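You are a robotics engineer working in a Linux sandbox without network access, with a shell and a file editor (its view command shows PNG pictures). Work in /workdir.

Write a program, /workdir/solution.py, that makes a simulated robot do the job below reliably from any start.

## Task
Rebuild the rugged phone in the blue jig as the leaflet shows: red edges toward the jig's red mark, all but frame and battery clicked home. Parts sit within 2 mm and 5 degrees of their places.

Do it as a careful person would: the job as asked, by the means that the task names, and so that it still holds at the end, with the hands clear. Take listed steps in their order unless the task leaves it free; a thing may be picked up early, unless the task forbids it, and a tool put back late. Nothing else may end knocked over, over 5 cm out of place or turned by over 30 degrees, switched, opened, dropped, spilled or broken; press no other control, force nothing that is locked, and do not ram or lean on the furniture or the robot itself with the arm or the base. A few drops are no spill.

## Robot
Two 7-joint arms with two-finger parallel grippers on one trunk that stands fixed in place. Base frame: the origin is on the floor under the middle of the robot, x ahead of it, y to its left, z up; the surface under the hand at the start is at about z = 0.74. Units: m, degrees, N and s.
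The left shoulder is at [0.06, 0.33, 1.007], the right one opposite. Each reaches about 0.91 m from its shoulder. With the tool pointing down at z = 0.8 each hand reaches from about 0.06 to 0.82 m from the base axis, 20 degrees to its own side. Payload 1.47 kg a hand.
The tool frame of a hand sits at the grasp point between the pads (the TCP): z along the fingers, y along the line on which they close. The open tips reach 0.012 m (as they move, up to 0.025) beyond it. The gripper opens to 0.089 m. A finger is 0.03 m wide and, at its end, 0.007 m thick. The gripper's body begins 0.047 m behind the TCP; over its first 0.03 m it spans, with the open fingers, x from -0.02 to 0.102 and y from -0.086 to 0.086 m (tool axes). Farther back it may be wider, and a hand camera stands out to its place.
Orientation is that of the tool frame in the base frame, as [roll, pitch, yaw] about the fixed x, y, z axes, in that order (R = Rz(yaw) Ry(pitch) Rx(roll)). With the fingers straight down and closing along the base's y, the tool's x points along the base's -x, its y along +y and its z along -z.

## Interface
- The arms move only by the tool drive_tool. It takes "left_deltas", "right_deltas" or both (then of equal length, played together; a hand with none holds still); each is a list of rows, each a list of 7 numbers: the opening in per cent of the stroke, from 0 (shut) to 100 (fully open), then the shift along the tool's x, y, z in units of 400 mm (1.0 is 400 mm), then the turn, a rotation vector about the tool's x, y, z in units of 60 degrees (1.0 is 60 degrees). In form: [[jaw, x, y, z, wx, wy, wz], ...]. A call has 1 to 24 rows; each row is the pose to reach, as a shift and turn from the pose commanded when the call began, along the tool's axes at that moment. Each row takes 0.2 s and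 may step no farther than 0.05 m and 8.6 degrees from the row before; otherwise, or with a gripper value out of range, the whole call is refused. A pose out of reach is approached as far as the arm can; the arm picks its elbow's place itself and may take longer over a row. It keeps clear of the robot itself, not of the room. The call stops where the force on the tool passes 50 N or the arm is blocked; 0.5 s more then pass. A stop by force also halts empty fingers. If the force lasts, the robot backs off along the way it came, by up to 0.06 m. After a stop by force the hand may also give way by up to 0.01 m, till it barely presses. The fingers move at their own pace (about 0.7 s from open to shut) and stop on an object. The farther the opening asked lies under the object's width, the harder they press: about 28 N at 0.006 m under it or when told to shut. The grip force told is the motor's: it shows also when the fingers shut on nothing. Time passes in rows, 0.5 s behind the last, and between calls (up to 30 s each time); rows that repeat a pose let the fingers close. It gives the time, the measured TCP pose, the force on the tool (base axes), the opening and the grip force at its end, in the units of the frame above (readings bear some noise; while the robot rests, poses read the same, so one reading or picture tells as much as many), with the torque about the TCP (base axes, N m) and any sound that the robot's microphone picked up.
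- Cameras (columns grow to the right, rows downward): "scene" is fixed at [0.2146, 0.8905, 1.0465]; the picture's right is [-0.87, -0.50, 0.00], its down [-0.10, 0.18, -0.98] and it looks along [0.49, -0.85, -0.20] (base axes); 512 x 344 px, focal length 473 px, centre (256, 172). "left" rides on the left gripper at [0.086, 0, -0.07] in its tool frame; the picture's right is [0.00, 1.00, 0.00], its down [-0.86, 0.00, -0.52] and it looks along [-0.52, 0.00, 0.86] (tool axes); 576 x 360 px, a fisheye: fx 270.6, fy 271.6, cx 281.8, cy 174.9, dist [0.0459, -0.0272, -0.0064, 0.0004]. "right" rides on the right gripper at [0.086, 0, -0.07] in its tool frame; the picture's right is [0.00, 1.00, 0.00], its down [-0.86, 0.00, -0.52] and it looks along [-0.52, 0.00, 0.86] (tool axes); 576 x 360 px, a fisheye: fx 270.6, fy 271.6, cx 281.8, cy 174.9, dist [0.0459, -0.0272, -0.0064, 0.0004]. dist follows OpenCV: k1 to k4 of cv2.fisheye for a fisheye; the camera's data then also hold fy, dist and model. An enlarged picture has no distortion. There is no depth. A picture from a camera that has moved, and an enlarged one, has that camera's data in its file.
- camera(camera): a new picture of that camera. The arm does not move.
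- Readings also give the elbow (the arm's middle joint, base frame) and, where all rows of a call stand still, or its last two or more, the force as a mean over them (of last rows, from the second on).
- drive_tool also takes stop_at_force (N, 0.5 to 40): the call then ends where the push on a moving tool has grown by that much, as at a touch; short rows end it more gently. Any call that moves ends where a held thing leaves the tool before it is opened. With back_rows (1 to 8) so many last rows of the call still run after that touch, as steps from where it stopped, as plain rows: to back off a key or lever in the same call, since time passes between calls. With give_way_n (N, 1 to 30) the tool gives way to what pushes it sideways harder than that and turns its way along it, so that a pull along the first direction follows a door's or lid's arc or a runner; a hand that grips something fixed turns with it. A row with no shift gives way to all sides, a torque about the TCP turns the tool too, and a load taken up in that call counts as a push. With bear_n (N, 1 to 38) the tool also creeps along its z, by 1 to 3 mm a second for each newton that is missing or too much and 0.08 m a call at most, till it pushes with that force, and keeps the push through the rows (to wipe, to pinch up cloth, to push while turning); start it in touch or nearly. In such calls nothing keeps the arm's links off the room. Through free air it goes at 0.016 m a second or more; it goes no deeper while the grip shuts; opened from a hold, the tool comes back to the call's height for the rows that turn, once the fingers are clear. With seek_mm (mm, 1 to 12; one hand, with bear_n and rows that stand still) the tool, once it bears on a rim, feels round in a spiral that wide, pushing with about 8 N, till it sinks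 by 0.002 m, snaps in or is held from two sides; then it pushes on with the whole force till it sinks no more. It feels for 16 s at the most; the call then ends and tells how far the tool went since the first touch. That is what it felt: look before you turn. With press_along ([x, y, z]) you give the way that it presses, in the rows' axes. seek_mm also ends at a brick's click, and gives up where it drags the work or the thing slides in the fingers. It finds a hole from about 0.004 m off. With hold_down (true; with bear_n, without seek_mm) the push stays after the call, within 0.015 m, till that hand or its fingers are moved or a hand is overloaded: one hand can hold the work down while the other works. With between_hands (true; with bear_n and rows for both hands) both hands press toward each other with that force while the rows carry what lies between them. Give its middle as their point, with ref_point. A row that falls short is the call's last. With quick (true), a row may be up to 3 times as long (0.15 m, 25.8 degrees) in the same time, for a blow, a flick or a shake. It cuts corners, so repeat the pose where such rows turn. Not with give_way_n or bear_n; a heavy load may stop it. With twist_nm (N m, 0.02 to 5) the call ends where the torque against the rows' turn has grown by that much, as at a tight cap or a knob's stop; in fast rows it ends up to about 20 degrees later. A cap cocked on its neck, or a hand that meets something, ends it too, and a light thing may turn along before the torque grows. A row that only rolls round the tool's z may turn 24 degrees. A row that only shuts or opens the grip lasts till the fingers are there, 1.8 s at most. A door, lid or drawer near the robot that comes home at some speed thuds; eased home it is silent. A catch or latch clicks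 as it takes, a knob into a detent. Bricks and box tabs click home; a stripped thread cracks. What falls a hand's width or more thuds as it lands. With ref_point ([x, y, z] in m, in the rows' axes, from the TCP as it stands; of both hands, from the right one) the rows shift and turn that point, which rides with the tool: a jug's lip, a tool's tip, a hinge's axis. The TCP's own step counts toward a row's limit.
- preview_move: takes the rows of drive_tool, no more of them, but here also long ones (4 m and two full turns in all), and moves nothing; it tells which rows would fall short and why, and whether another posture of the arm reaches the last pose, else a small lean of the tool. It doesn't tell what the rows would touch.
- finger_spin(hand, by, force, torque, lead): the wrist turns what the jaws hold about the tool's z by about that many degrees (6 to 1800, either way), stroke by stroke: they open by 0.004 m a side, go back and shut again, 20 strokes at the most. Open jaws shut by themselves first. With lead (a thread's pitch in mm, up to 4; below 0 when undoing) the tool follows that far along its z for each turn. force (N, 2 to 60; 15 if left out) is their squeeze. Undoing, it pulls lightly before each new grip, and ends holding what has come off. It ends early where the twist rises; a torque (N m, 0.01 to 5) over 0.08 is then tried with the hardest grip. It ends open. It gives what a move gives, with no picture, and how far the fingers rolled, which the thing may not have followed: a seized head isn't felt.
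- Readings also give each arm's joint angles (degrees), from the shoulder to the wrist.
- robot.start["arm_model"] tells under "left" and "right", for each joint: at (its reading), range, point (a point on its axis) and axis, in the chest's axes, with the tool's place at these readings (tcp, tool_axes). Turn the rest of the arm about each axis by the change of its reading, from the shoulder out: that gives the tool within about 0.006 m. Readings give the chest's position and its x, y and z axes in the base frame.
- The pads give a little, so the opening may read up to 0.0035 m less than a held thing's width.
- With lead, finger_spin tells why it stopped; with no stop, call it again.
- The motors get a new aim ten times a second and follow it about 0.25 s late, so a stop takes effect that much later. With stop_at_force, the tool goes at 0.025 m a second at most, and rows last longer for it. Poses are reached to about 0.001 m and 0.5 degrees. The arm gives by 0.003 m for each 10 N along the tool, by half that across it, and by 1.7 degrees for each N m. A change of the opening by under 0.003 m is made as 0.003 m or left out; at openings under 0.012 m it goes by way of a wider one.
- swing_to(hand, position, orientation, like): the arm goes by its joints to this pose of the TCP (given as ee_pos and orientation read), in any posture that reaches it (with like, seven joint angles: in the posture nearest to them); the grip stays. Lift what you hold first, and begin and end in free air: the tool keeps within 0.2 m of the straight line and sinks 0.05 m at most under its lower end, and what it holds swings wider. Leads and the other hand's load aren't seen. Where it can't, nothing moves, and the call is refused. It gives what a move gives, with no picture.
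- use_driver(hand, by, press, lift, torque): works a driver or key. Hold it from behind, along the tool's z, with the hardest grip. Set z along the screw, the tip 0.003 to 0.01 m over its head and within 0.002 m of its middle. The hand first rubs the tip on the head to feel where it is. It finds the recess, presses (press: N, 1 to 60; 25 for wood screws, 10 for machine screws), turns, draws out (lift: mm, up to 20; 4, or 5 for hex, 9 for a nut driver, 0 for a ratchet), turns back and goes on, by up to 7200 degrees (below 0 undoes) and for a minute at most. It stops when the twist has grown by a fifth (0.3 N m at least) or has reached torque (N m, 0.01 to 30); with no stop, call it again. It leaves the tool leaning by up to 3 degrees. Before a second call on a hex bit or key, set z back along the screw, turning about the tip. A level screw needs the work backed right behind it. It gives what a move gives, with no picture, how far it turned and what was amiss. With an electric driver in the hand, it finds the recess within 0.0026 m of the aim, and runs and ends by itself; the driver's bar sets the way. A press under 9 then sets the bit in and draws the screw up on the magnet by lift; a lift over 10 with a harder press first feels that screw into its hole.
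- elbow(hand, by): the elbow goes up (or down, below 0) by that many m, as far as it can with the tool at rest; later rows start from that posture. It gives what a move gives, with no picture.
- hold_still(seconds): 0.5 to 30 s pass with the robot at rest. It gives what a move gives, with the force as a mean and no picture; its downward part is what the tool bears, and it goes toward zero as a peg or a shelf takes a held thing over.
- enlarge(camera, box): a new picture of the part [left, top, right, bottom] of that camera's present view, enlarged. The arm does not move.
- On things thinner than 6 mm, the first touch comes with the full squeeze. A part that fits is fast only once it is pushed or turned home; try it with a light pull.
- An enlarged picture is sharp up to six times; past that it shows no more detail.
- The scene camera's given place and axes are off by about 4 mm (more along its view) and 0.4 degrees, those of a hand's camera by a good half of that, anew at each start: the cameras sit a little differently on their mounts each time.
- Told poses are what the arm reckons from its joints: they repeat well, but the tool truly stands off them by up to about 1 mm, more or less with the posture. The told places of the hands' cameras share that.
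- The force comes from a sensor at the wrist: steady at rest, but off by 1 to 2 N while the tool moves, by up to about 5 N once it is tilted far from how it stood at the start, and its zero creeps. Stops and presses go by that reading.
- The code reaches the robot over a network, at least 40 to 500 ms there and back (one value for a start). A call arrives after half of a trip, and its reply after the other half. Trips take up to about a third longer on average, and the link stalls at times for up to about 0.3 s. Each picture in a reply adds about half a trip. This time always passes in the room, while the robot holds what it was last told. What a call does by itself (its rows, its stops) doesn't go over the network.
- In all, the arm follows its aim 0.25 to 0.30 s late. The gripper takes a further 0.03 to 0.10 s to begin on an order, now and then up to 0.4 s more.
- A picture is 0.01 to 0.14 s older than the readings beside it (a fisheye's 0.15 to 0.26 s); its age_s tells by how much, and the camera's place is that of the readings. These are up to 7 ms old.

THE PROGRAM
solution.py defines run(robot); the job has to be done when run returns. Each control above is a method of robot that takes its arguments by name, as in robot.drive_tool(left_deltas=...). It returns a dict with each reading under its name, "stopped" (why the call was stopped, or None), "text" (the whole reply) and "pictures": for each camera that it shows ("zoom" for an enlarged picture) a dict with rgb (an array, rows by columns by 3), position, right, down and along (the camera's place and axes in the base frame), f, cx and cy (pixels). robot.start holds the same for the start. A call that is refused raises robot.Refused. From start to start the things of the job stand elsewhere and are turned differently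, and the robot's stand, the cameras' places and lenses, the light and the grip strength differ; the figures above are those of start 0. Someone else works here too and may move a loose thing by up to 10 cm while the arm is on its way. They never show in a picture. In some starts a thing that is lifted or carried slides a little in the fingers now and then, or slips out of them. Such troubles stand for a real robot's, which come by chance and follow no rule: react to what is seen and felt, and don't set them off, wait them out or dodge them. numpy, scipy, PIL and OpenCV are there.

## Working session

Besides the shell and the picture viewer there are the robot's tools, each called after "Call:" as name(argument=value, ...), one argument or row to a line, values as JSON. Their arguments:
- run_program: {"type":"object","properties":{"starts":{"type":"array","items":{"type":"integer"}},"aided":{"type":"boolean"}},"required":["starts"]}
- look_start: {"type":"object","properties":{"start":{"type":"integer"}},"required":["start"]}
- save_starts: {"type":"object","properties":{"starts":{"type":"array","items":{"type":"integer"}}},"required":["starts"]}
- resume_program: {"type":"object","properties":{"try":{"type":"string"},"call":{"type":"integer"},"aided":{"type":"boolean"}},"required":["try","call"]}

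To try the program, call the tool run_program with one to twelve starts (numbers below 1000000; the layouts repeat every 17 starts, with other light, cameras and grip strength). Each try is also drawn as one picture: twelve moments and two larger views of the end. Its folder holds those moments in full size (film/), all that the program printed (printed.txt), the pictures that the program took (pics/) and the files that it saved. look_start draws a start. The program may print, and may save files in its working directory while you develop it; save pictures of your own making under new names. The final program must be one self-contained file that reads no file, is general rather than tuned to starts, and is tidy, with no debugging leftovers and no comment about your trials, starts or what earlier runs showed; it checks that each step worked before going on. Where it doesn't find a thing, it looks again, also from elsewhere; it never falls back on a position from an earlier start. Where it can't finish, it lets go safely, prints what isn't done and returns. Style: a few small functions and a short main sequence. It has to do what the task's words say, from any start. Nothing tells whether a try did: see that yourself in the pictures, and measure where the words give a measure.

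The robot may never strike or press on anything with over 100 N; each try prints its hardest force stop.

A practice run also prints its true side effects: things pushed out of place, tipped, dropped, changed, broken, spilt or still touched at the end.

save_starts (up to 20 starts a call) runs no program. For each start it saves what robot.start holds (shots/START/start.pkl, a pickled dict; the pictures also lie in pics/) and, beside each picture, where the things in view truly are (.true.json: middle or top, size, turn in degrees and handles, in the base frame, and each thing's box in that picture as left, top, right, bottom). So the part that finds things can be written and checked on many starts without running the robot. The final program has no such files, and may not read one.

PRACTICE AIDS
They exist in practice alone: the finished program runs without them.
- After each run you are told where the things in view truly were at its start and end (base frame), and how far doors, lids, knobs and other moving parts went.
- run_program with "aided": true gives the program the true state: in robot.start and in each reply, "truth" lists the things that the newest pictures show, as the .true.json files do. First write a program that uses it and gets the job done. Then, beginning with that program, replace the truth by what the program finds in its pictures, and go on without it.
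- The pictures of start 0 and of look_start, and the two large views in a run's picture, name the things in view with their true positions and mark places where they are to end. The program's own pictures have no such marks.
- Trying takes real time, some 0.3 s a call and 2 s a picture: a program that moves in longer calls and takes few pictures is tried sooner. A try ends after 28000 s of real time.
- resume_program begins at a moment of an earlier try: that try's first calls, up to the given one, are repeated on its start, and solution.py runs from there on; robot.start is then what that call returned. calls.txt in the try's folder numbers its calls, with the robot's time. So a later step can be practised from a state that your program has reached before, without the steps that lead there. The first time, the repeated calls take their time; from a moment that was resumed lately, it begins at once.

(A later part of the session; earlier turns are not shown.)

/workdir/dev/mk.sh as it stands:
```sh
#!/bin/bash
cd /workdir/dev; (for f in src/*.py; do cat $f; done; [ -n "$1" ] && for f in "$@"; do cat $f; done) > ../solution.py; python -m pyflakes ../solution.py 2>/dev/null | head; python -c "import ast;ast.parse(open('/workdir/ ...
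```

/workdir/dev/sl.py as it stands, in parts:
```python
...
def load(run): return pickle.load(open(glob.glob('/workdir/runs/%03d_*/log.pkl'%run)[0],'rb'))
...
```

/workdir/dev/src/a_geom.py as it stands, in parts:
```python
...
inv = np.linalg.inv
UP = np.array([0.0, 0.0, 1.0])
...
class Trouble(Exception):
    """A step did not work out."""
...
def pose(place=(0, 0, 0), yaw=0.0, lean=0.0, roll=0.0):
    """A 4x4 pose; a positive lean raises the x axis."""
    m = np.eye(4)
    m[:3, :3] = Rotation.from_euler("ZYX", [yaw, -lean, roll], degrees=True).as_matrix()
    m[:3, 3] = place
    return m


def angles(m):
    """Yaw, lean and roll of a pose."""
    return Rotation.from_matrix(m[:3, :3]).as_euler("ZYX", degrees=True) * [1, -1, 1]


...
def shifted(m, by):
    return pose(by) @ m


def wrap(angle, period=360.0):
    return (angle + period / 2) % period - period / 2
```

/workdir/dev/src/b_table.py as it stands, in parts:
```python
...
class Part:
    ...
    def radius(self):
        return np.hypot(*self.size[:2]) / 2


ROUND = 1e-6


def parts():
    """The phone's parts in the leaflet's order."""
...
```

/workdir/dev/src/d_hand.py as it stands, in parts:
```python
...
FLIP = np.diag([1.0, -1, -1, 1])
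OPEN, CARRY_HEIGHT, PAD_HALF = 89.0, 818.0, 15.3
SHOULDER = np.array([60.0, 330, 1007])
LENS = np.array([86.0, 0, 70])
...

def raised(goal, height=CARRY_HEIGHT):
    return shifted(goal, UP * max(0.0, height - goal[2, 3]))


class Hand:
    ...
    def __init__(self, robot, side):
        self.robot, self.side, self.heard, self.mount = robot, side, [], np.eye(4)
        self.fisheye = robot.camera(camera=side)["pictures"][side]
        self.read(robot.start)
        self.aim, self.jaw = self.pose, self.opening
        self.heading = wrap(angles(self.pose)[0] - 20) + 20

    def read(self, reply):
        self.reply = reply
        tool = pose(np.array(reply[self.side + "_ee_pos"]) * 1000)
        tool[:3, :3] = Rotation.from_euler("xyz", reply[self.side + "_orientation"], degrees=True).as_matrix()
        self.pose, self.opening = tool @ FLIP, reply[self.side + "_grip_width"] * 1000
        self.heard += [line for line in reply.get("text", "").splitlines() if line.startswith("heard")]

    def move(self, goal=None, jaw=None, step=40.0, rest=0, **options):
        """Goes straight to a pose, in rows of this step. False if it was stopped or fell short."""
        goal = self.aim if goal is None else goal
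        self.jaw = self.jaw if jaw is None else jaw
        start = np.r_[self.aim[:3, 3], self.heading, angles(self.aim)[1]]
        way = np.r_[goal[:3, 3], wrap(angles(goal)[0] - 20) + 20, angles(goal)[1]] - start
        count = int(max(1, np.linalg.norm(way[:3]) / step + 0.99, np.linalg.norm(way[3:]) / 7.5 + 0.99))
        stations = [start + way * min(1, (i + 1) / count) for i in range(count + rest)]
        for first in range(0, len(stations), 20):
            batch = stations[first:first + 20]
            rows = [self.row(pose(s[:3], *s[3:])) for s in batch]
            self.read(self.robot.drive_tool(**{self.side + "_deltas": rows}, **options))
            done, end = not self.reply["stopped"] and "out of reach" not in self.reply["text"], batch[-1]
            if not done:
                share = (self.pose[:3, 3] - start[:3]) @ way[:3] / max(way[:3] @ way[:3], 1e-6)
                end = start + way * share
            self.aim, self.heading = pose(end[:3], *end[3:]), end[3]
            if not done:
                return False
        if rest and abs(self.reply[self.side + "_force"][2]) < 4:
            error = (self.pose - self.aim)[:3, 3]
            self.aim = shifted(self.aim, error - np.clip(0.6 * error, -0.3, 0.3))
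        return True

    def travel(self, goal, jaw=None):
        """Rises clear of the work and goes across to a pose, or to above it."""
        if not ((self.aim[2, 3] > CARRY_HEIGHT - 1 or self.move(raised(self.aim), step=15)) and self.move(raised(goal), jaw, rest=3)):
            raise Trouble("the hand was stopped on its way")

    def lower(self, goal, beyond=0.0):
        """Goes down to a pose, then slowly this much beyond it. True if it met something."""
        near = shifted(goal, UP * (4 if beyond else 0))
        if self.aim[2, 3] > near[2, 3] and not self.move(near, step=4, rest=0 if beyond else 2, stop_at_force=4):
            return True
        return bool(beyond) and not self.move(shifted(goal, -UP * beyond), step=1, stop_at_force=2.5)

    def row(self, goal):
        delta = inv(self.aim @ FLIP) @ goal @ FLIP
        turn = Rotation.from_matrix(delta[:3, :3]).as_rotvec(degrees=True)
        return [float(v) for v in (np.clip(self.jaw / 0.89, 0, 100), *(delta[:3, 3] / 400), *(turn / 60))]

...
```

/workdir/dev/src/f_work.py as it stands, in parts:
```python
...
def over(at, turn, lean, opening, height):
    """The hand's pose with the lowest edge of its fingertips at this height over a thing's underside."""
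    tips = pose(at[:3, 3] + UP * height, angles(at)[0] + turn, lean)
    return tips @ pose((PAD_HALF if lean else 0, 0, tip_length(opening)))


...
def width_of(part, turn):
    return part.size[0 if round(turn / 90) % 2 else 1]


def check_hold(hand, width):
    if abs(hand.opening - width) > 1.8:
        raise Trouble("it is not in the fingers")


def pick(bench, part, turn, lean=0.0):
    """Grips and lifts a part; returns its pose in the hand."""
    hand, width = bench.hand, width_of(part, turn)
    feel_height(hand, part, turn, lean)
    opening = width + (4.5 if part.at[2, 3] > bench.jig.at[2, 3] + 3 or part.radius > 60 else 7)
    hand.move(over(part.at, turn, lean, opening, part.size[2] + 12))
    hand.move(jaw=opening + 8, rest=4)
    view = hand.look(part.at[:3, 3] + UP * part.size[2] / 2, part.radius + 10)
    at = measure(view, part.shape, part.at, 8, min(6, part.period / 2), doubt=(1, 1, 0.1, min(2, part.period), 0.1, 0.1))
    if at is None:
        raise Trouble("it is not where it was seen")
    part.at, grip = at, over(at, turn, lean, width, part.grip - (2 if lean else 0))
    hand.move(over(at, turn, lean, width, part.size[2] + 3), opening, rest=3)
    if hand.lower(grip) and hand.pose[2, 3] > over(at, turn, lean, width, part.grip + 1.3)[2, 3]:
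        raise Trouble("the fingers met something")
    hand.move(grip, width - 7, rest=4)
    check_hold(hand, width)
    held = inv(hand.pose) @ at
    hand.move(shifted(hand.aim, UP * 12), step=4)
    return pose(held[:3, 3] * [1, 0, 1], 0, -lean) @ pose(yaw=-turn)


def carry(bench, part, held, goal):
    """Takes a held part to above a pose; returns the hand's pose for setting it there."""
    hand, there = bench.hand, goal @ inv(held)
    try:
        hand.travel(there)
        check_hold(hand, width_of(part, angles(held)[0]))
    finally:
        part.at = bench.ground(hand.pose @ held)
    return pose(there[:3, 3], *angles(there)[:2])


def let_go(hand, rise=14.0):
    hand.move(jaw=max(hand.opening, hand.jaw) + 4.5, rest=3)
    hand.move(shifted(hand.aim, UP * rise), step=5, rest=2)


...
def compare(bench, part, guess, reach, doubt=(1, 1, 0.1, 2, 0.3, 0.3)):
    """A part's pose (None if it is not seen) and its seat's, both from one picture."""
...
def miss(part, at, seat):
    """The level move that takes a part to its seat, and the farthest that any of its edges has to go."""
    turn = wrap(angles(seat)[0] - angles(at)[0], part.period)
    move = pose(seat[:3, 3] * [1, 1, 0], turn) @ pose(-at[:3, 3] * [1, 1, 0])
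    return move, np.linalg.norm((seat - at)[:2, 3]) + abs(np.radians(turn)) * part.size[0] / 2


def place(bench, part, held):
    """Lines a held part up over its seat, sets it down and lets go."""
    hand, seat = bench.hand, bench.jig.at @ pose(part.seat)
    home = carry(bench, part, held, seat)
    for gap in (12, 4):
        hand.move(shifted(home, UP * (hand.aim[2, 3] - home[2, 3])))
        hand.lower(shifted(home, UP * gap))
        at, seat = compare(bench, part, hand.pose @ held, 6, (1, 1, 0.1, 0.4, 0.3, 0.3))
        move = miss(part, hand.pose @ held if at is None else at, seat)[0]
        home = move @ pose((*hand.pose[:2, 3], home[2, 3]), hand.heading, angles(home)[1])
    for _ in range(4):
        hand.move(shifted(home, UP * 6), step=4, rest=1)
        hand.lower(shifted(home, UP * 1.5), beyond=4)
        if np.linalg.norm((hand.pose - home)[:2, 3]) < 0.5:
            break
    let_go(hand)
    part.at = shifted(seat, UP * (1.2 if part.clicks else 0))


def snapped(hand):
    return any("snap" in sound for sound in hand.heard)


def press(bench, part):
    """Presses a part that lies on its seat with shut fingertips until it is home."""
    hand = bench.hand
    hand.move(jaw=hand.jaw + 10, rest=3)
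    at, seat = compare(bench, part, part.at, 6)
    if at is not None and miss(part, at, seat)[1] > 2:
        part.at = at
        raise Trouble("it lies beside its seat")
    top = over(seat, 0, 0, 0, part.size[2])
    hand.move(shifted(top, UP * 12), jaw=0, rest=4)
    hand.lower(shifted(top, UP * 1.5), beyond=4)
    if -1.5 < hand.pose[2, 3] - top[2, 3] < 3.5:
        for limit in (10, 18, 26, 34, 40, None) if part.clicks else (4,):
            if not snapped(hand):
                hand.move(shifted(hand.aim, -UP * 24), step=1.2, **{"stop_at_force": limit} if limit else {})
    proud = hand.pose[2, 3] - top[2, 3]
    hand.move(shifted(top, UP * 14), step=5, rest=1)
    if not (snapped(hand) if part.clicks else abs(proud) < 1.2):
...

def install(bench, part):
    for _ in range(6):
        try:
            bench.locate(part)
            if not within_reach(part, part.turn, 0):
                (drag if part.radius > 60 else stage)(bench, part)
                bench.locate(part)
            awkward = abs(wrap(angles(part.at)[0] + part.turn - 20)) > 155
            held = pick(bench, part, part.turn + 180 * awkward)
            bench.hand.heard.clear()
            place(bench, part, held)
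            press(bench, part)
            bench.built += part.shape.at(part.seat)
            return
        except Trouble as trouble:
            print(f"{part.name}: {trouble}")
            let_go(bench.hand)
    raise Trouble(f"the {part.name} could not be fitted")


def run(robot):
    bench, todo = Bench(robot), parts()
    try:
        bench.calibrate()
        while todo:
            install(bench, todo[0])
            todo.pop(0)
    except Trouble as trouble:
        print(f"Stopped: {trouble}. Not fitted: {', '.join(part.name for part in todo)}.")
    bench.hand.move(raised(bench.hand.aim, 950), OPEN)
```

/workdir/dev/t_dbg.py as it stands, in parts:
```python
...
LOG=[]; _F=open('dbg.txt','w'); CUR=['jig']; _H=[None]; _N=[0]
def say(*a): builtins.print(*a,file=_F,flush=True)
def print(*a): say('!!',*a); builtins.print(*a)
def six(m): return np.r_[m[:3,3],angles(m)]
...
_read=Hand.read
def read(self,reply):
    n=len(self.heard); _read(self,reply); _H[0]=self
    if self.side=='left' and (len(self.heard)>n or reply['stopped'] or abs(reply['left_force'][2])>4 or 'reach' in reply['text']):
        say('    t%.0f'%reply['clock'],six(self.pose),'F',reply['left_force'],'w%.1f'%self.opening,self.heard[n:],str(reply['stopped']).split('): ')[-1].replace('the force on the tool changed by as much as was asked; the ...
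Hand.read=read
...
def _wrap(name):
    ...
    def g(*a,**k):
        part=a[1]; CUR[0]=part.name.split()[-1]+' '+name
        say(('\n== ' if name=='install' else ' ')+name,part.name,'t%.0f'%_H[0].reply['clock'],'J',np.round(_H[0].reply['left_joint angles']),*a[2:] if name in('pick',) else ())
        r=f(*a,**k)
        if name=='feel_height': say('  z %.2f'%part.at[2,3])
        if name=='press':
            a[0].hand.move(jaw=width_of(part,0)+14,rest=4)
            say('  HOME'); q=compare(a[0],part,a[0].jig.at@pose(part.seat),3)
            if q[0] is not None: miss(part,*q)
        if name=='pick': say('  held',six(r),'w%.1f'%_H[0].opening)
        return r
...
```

Call:
resume_program(
  try="runs/025_start14",
  call=267,
)

```text
start 14: the program ran to its end; ended at 576 s after 34 calls; force stops 0; side effects: rug main is still touched; picture: runs/027_start14/film.png
truly, at the start (base frame, m): screen frame middle [0.735, 0.202, 0.744], turned 89.0 degrees; thick battery middle [0.805, 0.02, 0.755], turned -90.0 degrees; logic board middle [0.63, 0.02, 0.753], turned -90.0 degrees; charging board middle [0.715, 0.02, 0.753], turned -90.0 degrees; main camera middle [0.603, 0.406, 0.754], turned -90.0 degrees; wide camera middle [0.604, 0.354, 0.754], turned -90.0 degrees; earpiece middle [0.659, 0.406, 0.754], turned -90.0 degrees; large shield middle [0.66, 0.354, 0.753], turned -90.0 degrees; small shield middle [0.715, 0.406, 0.753], turned -90.0 degrees; loudspeaker middle [0.716, 0.354, 0.754], turned -90.0 degrees; back shell middle [0.827, 0.19, 0.747], turned 95.0 degrees; lens cover middle [0.772, 0.355, 0.753], turned -90.0 degrees; card hatch middle [0.828, 0.355, 0.753], turned -90.0 degrees; screw pot middle [0.606,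 0.497, 0.752], turned -90.0 degrees; pot lid middle [0.575, 0.55, 0.744], turned -90.0 degrees; pot lid middle [0.636, 0.55, 0.744], turned -90.0 degrees
truly, at the end (base frame, m): screen frame middle [0.626, 0.21, 0.756], turned -90.0 degrees; thick battery middle [0.805, 0.02, 0.755], turned -90.0 degrees; logic board middle [0.626, 0.254, 0.761], turned -90.0 degrees; charging board middle [0.626, 0.155, 0.761], turned -90.0 degrees; main camera middle [0.604, 0.406, 0.754], turned -90.0 degrees; wide camera middle [0.617, 0.355, 0.749], turned -96.0 degrees; earpiece middle [0.577, 0.263, 0.744], turned -86.0 degrees; large shield middle [0.66, 0.354, 0.753], turned -90.0 degrees; small shield middle [0.716, 0.406, 0.753], turned -90.0 degrees; loudspeaker middle [0.716, 0.354, 0.754], turned -90.0 degrees; back shell middle [0.827, 0.19, 0.747], turned 95.0 degrees; lens cover middle [0.772, 0.355, 0.753], turned -90.0 degrees; card hatch middle [0.828, 0.355, 0.753], turned -90.0 degrees; long parts board middle [0.716, 0.38, 0.745], turned -90.0 degrees; screw pot middle [0.606, 0.497, 0.752], turned -90.0 degrees; screw pot middle [0.668, 0.497, 0.752], turned -90.0 degrees
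[613.7 266.3 793.4  -0.1   1.2  -0.2] 12.8
    t519 [609.3 265.7 791.   -0.1  -0.1  -0.2] F [0.1, -0.1, -0.2] w12.8 [] touch
held z -26.25
  miss 2.02 [-0.35 -1.98  3.11  0.04 -0.19  0.11]
  miss 5.81 [-0.53  5.77  3.18  0.06 -0.2   0.19]
  miss 6.42 [-0.79 -6.37  3.42 -0.01 -0.19  0.1 ]
    t533 [607.  267.2 791.1  -0.1  -0.1  -0.2] F [0.2, -0.2, -0.1] w12.8 [] touch
  miss 0.81 [ 0.32 -0.74  1.32 -0.01 -0.2   0.16]
  miss 1.72 [-0.09 -1.72  1.28  0.    0.01 -0.02]
  miss 5.59 [ 5.59 -0.06  1.18 -0.    0.12  0.02]
    t555 [607.2 266.1 787.7  90.   -0.1  -0. ] F [-3.3, 0.8, 8.6] w0.0 [] None
8 [-3.3, 0.8, 8.6] [-0.02, 0.08, -0.06] 
    t559 [607.2 266.1 787.6  89.9  -0.1  -0. ] F [-6.3, 0.9, 14.3] w0.0 [] None
14 [-6.3, 0.9, 14.3] [-0.02, 0.15, -0.07] 
    t562 [607.2 266.1 787.5  89.9  -0.2   0. ] F [-9.5, 1.2, 20.1] w0.0 [] None
20 [-9.5, 1.2, 20.1] [-0.06, 0.23, -0.08] 
    t565 [607.2 266.1 787.4  89.9  -0.3  -0.1] F [-12.1, 0.7, 26.8] w0.0 [] None
26 [-12.1, 0.7, 26.8] [-0.08, 0.28, -0.07] 
    t568 [607.2 266.1 787.3  89.9  -0.4  -0.1] F [-15.1, 1.1, 32.6] w0.0 [] None
32 [-15.1, 1.1, 32.6] [-0.1, 0.36, -0.08] 
    t572 [607.2 266.  787.2  89.9  -0.4  -0.1] F [-18.2, 1.5, 38.4] w0.0 [] None
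38 [-18.2, 1.5, 38.4] [-0.13, 0.44, -0.09] 
  miss 3.29 [ 3.28  0.12  1.25  0.03 -0.01 -0.02]
```

```bash
cd /workdir; python - <<'E'
import pickle,glob,json
s=pickle.load(open('shots/0/start.pkl','rb'))
m=s['arm_model']['left']
print([ (j['at'],j['range']) for j in (m['joints'] if 'joints' in m else m) ] if 1 else m)
for k in range(17):
    T={}
    for f in glob.glob(f'shots/{k}/pics/*.true.json'):
        for t in json.load(open(f))['things']: T[t['name']]=t
    print(k,*[(n,[int(v*1000) for v in T[n]['centre'][:2]],int((T[n]['yaw']+360)%360-180)) for n in T if n in('screen frame','back shell') or 'jig' in n or 'parts board' in n])
E
grep -h "^ p\|^ feel" runs/025_start4/dbg.txt | cut -c1-90 | awk 'NR%5==0'
```

```text
 press screen frame t142 J [ 43.  21. -29. 126.  17.  37.  93.]
 pick charging board t239 J [ 50.   9. -18. 112. -25.  35.  51.] 0.0
 feel_height wide camera t325 J [ 31.  -2. -34. 127.   3.  23.  -6.]
 place earpiece t426 J [ 41.  20. -51. 133.  26.  37. -31.]
 press main camera t534 J [ 46.  22. -39. 124.  21.  41.  -8.]
 pick small shield t639 J [ 62. -44. -67. 137. -59.  42.  30.] 0.0
 feel_height vibration motor t704 J [ 77. -41. -78. 127. -60.  41.  30.]
 place loudspeaker t795 J [ 110.  -54. -106.  119.  -62.   61.   36.]
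 press thick battery t895 J [ 73.  32. -59. 123.  39.  46.  78.]
 pick lens cover t995 J [ 126.    9. -130.  132.   19.   24.  -18.] 0.0
 feel_height finger sensor t1068 J [  95.    0. -104.  126.   12.   24.  -18.]
 place card hatch t1154 J [ 147.  -45. -142.   93.  -33.   54.  106.]Traceback (most recent call last):
  File "<stdin>", line 4, in <module>
TypeError: string indices must be integers, not 'str'
```

```bash
cd /workdir; python - <<'E'
import pickle,glob,json
s=pickle.load(open('shots/0/start.pkl','rb'))
m=s['arm_model']['left']
print(str(m)[:1200])
for k in range(17):
    T={}
    for f in glob.glob(f'shots/{k}/pics/*.true.json'):
        for t in json.load(open(f))['things']: T[t['name']]=t
    print(k,*['%s %s %d;'%(n.split()[0][:5],[int(v*1000) for v in T[n]['centre'][:2]],int((T[n]['yaw']+360)%360-180)) for n in sorted(T) if n in('screen frame','back shell') or 'jig' in n or 'parts board' in n])
E
```

```text
{'at': [-59.69, -38.86, 41.88, 128.67, 24.97, 83.01, 151.95], 'range': [[-175.0, 175.0], [-116.0, 118.0], [-175.0, 175.0], [-3.0, 181.0], [-175.0, 175.0], [-95.0, 178.0], [-175.0, 175.0]], 'point': [[0.06, 0.33, 0.0], [0.06, 0.33, 0.0], [-0.0328, 0.1713, 0.2281], [0.0128, 0.1799, 0.2527], [0.3359, 0.3147, 0.2807], [0.3359, 0.3147, 0.2807], [0.403, 0.3504, 0.1837]], 'axis': [[0.0, 0.0, -1.0], [-0.8633, 0.5046, 0.0], [0.3166, 0.5417, -0.7786], [-0.3805, 0.8245, 0.4189], [-0.8762, -0.4662, 0.1218], [-0.4698, 0.8828, -0.0001], [0.0, 0.0002, 1.0]], 'slides': [False, False, False, False, False, False, False], 'tcp': [0.403, 0.3504, 0.0339], 'tool_axes': [[-1.0, 0.0006, 0.0], [0.0006, 1.0, -0.0002], [0.0, -0.0002, -1.0]]}
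0 back [779, 190] 85; scree [678, 170] 88;
1 back [709, 196] 61; scree [433, 227] -70;
2 back [786, 195] 98; long [602, 374] 84; scree [687, 177] -80;
3 back [721, 193] 99; scree [628, 201] 88;
4 back [737, 209] 94; scree [644, 230] 86;
5 back [780, 260] 90; scree [692, 264] 89;
6 back [712, 249] 85; narro [586, 26] 91; scree [418, 213] -121;
7 back [728, 213] 89; scree [646, 206] -93;
8 back [796, 277] 84; scree [694, 241] 100;
9 back [709, 222] 152; scree [440, 231] 123;
10 back [778, 296] -89; scree [689, 241] 95;
11 back [762, 291] 85; scree [675, 263] 90;
12 back [814, 186] 92; scree [727, 229] -87;
13 back [732, 200] 88; scree [636, 182] 87;
14 back [827, 190] -85; scree [735, 202] -91;
15 back [775, 258] 95; scree [689, 233] -89;
16 back [691, 222] 175; scree [388, 239] -84;
```

```bash
cd /workdir; python - <<'E'
import re
p='dev/src/d_hand.py'; s=open(p).read()
old=s[s.index('    def read(self, reply):'):s.index('    def travel(')]
new='''    def read(self, reply):
        self.reply = reply
        tool = pose(np.array(reply[self.side + "_ee_pos"]) * 1000)
        tool[:3, :3] = Rotation.from_euler("xyz", reply[self.side + "_orientation"], degrees=True).as_matrix()
        self.pose, self.opening = tool @ FLIP, reply[self.side + "_grip_width"] * 1000
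        self.force = np.array(reply.get(self.side + "_mean force") or reply[self.side + "_force"])
        self.holds = reply[self.side + "_grasp_force"] > 5 and self.opening > 2
        self.snapped |= any(line.startswith("heard") and "snap" in line for line in reply.get("text", "").splitlines())

    def move(self, goal=None, jaw=None, step=40.0, rest=0, **options):
        """Goes straight to a pose, in rows of this step. False if it was stopped or fell short."""
        goal = self.aim if goal is None else goal
        self.jaw = self.jaw if jaw is None else jaw
        start = np.r_[self.aim[:3, 3], self.heading, angles(self.aim)[1]]
        way = np.r_[goal[:3, 3], angles(goal)[:2]] - start
        way[3] = wrap(way[3]) if abs(wrap(way[3])) < 15 else unwound(angles(goal)[0]) - self.heading
        count = int(max(1, np.linalg.norm(way[:3]) / step + 0.99, np.linalg.norm(way[3:]) / 7 + 0.99))
        stations = [start + way * min(1, (i + 1) / count) for i in range(count + rest)]
        for first in range(0, len(stations), 20):
            batch = stations[first:first + 20]
            rows = [self.row(pose(s[:3], *s[3:])) for s in batch]
            self.read(self.robot.drive_tool(**{self.side + "_deltas": rows}, **options))
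            self.aim, self.heading = pose(batch[-1][:3], *batch[-1][3:]), batch[-1][3]
            if self.reply["stopped"] or "out of reach" in self.reply["text"]:
                share = (self.pose[:3, 3] - start[:3]) @ way[:3] / max(way[:3] @ way[:3], 1e-6)
                end = start + way * np.clip(share, 0, 1)
                self.aim, self.heading = pose(end[:3], *end[3:]), end[3]
                if "stop_at_force" not in options:
                    self.settle(0)
                return False
        if rest and abs(self.force[2]) < 3:
            self.settle(0.3)
        return True

    def settle(self, play):
        """Takes the measured pose as the commanded one, but for this much play."""
        self.heading += wrap(angles(self.pose)[0] - self.heading)
        self.aim = shifted(self.pose, np.clip(0.6 * (self.aim - self.pose)[:3, 3], -play, play))

'''
s=s.replace(old,new)
s=s.replace('''self.robot, self.side, self.heard, self.mount = robot, side, [], np.eye(4)''','''self.robot, self.side, self.snapped, self.mount = robot, side, False, np.eye(4)''')
s=s.replace('''self.heading = wrap(angles(self.pose)[0] - 20) + 20''','''self.heading = unwound(angles(self.pose)[0])''')
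s=s.replace('''def raised(goal, height=CARRY_HEIGHT):''','''def unwound(heading):
    """A heading within half a turn of the middle of the wrist's range."""
    return wrap(heading - 20) + 20


def raised(goal, height=CARRY_HEIGHT):''')
s=s.replace('''    def row(self, goal):''','''    def push(self, most):
        """Pushes straight down from a touch, steering against sideways forces, till a snap or this force."""
        start, zero, drift = self.pose, self.force, np.zeros(3)
        for _ in range(25):
            load = self.force - zero
            if self.snapped or load[2] > most:
                break
            side = (SIDE_GIVE * load + (start - self.pose)[:3, 3]) * [1, 1, 0]
            drift += 0.35 * side
            if not self.move(shifted(self.aim, 0.8 * side + drift - UP * np.clip(0.3 * (most + 1 - load[2]), 0.5, 1.6)), rest=3):
                break
        self.move(start, step=5)

    def row(self, goal):''')
s=s.replace('''SHOULDER = np''','''SIDE_GIVE = 0.15  # mm for each N
SHOULDER = np''')
open(p,'w').write(s)

p='dev/src/f_work.py'; s=open(p).read()
s=s.replace(s[s.index('def check_hold'):s.index('def pick(')],'')
s=s.replace('''    check_hold(hand, width)
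    held = inv(hand.pose) @ at
    hand.move(shifted(hand.aim, UP * 12), step=4)
''','''    held = inv(hand.pose) @ at
    if abs(hand.opening - width) > 1.8 or not hand.move(shifted(hand.aim, UP * 12), step=4):
        raise Trouble("it was not gripped")
''')
s=s.replace('''        check_hold(hand, width_of(part, angles(held)[0]))
''','''        check_hold(hand)
''')
s=s.replace('''def carry(''','''def check_hold(hand):
    if not hand.holds:
        raise Trouble("it slipped from the fingers")


def carry(''')
s=s.replace(s[s.index('def place('):s.index('def install(')],'''def place(bench, part, held):
    """Lines a held part up over its seat, sets it down, corrects what is still amiss, and lets go."""
    hand, seat = bench.hand, bench.jig.at @ pose(part.seat)
    home = carry(bench, part, held, shifted(seat, UP * part.rest))
    hand.lower(shifted(home, UP * 10))
    for touches in range(5):
        check_hold(hand)
        at, seat = compare(bench, part, hand.pose @ held, 6, (1, 1, 0.1, 0.4, 0.3, 0.3))
        move, distance = miss(part, hand.pose @ held if at is None else at, seat)
        if touches and (distance < 0.4 or touches == 4):
            break
        home = move @ pose((*hand.pose[:2, 3], home[2, 3]), hand.heading)
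        hand.move(raised(hand.aim, max(home[2, 3], hand.aim[2, 3] - 3) + 3), step=2)
        hand.move(raised(home, hand.aim[2, 3]), rest=2)
        hand.move(raised(home, hand.aim[2, 3]), rest=2)
        hand.lower(home, beyond=4)
        early = hand.pose[2, 3] - home[2, 3]
        if abs(early) < 1.6:
            home, held = shifted(home, UP * early), shifted(held, -UP * early)
    let_go(hand)
    part.at = shifted(seat, UP * part.rest)


def press(bench, part):
    """Presses a part that lies on its seat with shut fingertips until it is home."""
    hand = bench.hand
    hand.move(jaw=hand.jaw + 10, rest=3)
    at, seat = compare(bench, part, part.at, 6)
    if at is not None and miss(part, at, seat)[1] > 2:
        part.at = at
        raise Trouble("it lies beside its seat")
    top = over(seat, 0, 0, 0, part.size[2] + part.rest)
    hand.move(shifted(top, UP * 12), jaw=0, rest=4)
    hand.lower(top, beyond=4)
    level = abs(hand.pose[2, 3] - top[2, 3]) < 1.5
    if part.clicks and level:
        hand.push(46)
    hand.move(shifted(top, UP * 14), step=5, rest=1)
    if not (hand.snapped if part.clicks else level):
        raise Trouble("it did not go home")


''')
s=s.replace('''            awkward = abs(wrap(angles(part.at)[0] + part.turn - 20)) > 155
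''','''            awkward = abs(wrap(angles(part.at)[0] + part.turn - 20)) > 130
''')
s=s.replace("bench.hand.heard.clear()","bench.hand.snapped = False")
s=s.replace('''            let_go(bench.hand)
    raise''','''            if bench.hand.holds:
                bench.hand.lower(shifted(bench.hand.aim, -UP * 4), beyond=70)
            let_go(bench.hand)
    raise''')
s=s.replace('''    bench.hand.move(raised(bench.hand.aim, 950), OPEN)''','''    bench.hand.travel(pose((400, 400, 1000)), OPEN)''')
open(p,'w').write(s)

p='dev/src/b_table.py'; s=open(p).read()
s=s.replace('''        return np.hypot(*self.size[:2]) / 2
''','''        return np.hypot(*self.size[:2]) / 2

    @property
    def rest(self):
        """How far over its seat it lies before it is pressed."""
        return 1.2 * self.clicks
''')
open(p,'w').write(s)

p='dev/t_dbg.py'; s=open(p).read()
s=s.replace('''    n=len(self.heard); _read(self,reply); _H[0]=self
    if self.side=='left' and (len(self.heard)>n or reply['stopped'] or abs(reply['left_force'][2])>4 or 'reach' in reply['text']):
        say('    t%.0f'%reply['clock'],six(self.pose),'F',reply['left_force'],'w%.1f'%self.opening,self.heard[n:],''','''    _read(self,reply); _H[0]=self; heard=[l for l in reply.get('text','').splitlines() if l.startswith('heard')]
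    if self.side=='left' and (heard or reply['stopped'] or abs(reply['left_force'][2])>4 or 'reach' in reply['text']):
        say('    t%.0f'%reply['clock'],six(self.pose).round(1),'F',self.force.round(1),'w%.1f'%self.opening,*heard,''')
s=s.replace('''            a[0].hand.move(jaw=width_of(part,0)+14,rest=4)
            say('  HOME'); q=compare(a[0],part,a[0].jig.at@pose(part.seat),3)
            if q[0] is not None: miss(part,*q)
''','''            h=a[0].hand
            for turn in HOMES:
                h.move(pose(h.aim[:3,3],angles(a[0].jig.at)[0]+turn),jaw=min(88,width_of(part,turn)+14),rest=4)
                say('  HOME',turn); CUR[0]=part.name.split()[-1]+' home'; q=compare(a[0],part,a[0].jig.at@pose(part.seat),3)
                if q[0] is not None: miss(part,*q)
''')
s=s.replace("LOG=[];","HOMES=(); LOG=[];")
open(p,'w').write(s)
open('dev/t_home.py','w').write("HOMES=(0,90,-90,-180)\n")
E
dev/mk.sh t_dbg.py t_home.py
```

```text
(no output)
```

```bash
cd /workdir; python - <<'E'
p='dev/src/f_work.py'; s=open(p).read()
s=s.replace('''        hand.move(raised(hand.aim, max(home[2, 3], hand.aim[2, 3] - 3) + 3), step=2)
''','''        hand.move(shifted(hand.aim, UP * 3))
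''')
s=s.replace('''hand.lower(shifted(home, UP * 10))''','''hand.lower(shifted(home, UP * 8))''')
s=s.replace('''    hand.lower(top, beyond=4)
    level = abs(hand.pose[2, 3] - top[2, 3]) < 1.5
''','''    hand.lower(top, beyond=5)
    level = -3 < hand.pose[2, 3] - top[2, 3] < 0.6 + part.rest
''')
open(p,'w').write(s)
E
dev/mk.sh t_dbg.py t_home.py
```

```text
(no output)
```

Call:
run_program(
  starts=[14,13],
)

```text
start 14: the program ran to its end; ended at 2407 s after 1340 calls; force stops 0; side effects: none; picture: runs/028_start14/film.png
truly, at the start (base frame, m): screen frame middle [0.735, 0.202, 0.744], turned 89.0 degrees; thick battery middle [0.805, 0.02, 0.755], turned -90.0 degrees; logic board middle [0.63, 0.02, 0.753], turned -90.0 degrees; charging board middle [0.715, 0.02, 0.753], turned -90.0 degrees; main camera middle [0.603, 0.406, 0.754], turned -90.0 degrees; wide camera middle [0.604, 0.354, 0.754], turned -90.0 degrees; earpiece middle [0.659, 0.406, 0.754], turned -90.0 degrees; large shield middle [0.66, 0.354, 0.753], turned -90.0 degrees; small shield middle [0.715, 0.406, 0.753], turned -90.0 degrees; loudspeaker middle [0.716, 0.354, 0.754], turned -90.0 degrees; back shell middle [0.827, 0.19, 0.747], turned 95.0 degrees; lens cover middle [0.772, 0.355, 0.753], turned -90.0 degrees; card hatch middle [0.828, 0.355, 0.753], turned -90.0 degrees; screw pot middle [0.606, 0.497, 0.752], turned -90.0 degrees; pot lid middle [0.575, 0.55, 0.744], turned -90.0 degrees; pot lid middle [0.636, 0.55, 0.744], turned -90.0 degrees
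truly, at the end (base frame, m): screen frame middle [0.625, 0.21, 0.756], turned -90.0 degrees; thick battery middle [0.626, 0.199, 0.762], turned -90.0 degrees; logic board middle [0.625, 0.254, 0.761], turned -90.0 degrees; charging board middle [0.625, 0.155, 0.761], turned -90.0 degrees; main camera middle [0.64, 0.267, 0.765], turned -91.0 degrees; wide camera middle [0.623, 0.267, 0.765], turned -90.0 degrees; earpiece middle [0.609, 0.267, 0.765], turned -90.0 degrees; large shield middle [0.636, 0.242, 0.764], turned -90.0 degrees; small shield middle [0.61, 0.242, 0.764], turned -91.0 degrees; loudspeaker middle [0.636, 0.155, 0.765], turned -90.0 degrees; back shell middle [0.625, 0.21, 0.765], turned -90.0 degrees; lens cover middle [0.631, 0.267, 0.774], turned -90.0 degrees; finger sensor middle [0.625, 0.236, 0.774], turned -96.0 degrees; card hatch middle [0.625, 0.164, 0.774], turned -90.0 degrees; pillar cap middle [0.355, -0.32, 0.748], turned -90.0 degrees; stop collar middle [0.355, -0.255, 0.747], turned -90.0 degrees
wide camera: it lies beside its seat
wide camera: it was not found
thick battery: it was not gripped
thick battery: it did not go home
thick battery: it did not go home
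thick battery: it did not go home
card hatch: it is not where it was seen

start 13: the program ran to its end; ended at 1693 s after 1055 calls; force stops 0; side effects: none; picture: runs/028_start13/film.png
truly, at the start (base frame, m): screen frame middle [0.636, 0.182, 0.744], turned -93.0 degrees; thick battery middle [0.616, 0.034, 0.755], turned -89.0 degrees; logic board middle [0.441, 0.03, 0.753], turned -89.0 degrees; charging board middle [0.526, 0.032, 0.753], turned -89.0 degrees; main camera middle [0.491, 0.395, 0.754], turned -83.0 degrees; wide camera middle [0.497, 0.344, 0.754], turned -83.0 degrees; earpiece middle [0.546, 0.403, 0.754], turned -83.0 degrees; large shield middle [0.553, 0.351, 0.753], turned -83.0 degrees; small shield middle [0.602, 0.41, 0.753], turned -83.0 degrees; loudspeaker middle [0.609, 0.358, 0.754], turned -83.0 degrees; vibration motor middle [0.657, 0.417, 0.754], turned -83.0 degrees; back shell middle [0.732, 0.2, 0.747], turned -92.0 degrees; lens cover middle [0.664, 0.365, 0.753], turned -83.0 degrees; finger sensor middle [0.713, 0.424, 0.753], turned -83.0 degrees; card hatch middle [0.72, 0.372, 0.753], turned -83.0 degrees; microscope head middle [0.564, -0.085, 0.8], turned -90.0 degrees
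truly, at the end (base frame, m): screen frame middle [0.525, 0.21, 0.756], turned -90.0 degrees; thick battery middle [0.525, 0.2, 0.762], turned -90.0 degrees; logic board middle [0.525, 0.254, 0.761], turned -90.0 degrees; charging board middle [0.525, 0.155, 0.761], turned -90.0 degrees; main camera middle [0.539, 0.267, 0.765], turned -90.0 degrees; wide camera middle [0.522, 0.267, 0.765], turned -90.0 degrees; earpiece middle [0.508, 0.267, 0.765], turned -90.0 degrees; large shield middle [0.536, 0.242, 0.764], turned -90.0 degrees; small shield middle [0.51, 0.242, 0.764], turned -89.0 degrees; loudspeaker middle [0.536, 0.155, 0.765], turned -89.0 degrees; back shell middle [0.525, 0.21, 0.765], turned -90.0 degrees; lens cover middle [0.531, 0.267, 0.774], turned -90.0 degrees; finger sensor middle [0.525, 0.236, 0.774], turned -83.0 degrees; card hatch middle [0.525, 0.164, 0.774], turned -89.0 degrees; screw pot middle [0.506, 0.497, 0.752], turned -90.0 degrees; eyepiece middle [0.34, -0.274, 0.765], turned -90.0 degrees
screen frame: the hand was stopped on its way
wide camera: it did not go home
thick battery: it lies beside its seat
thick battery: it did not go home
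finger sensor: it lies beside its seat
```

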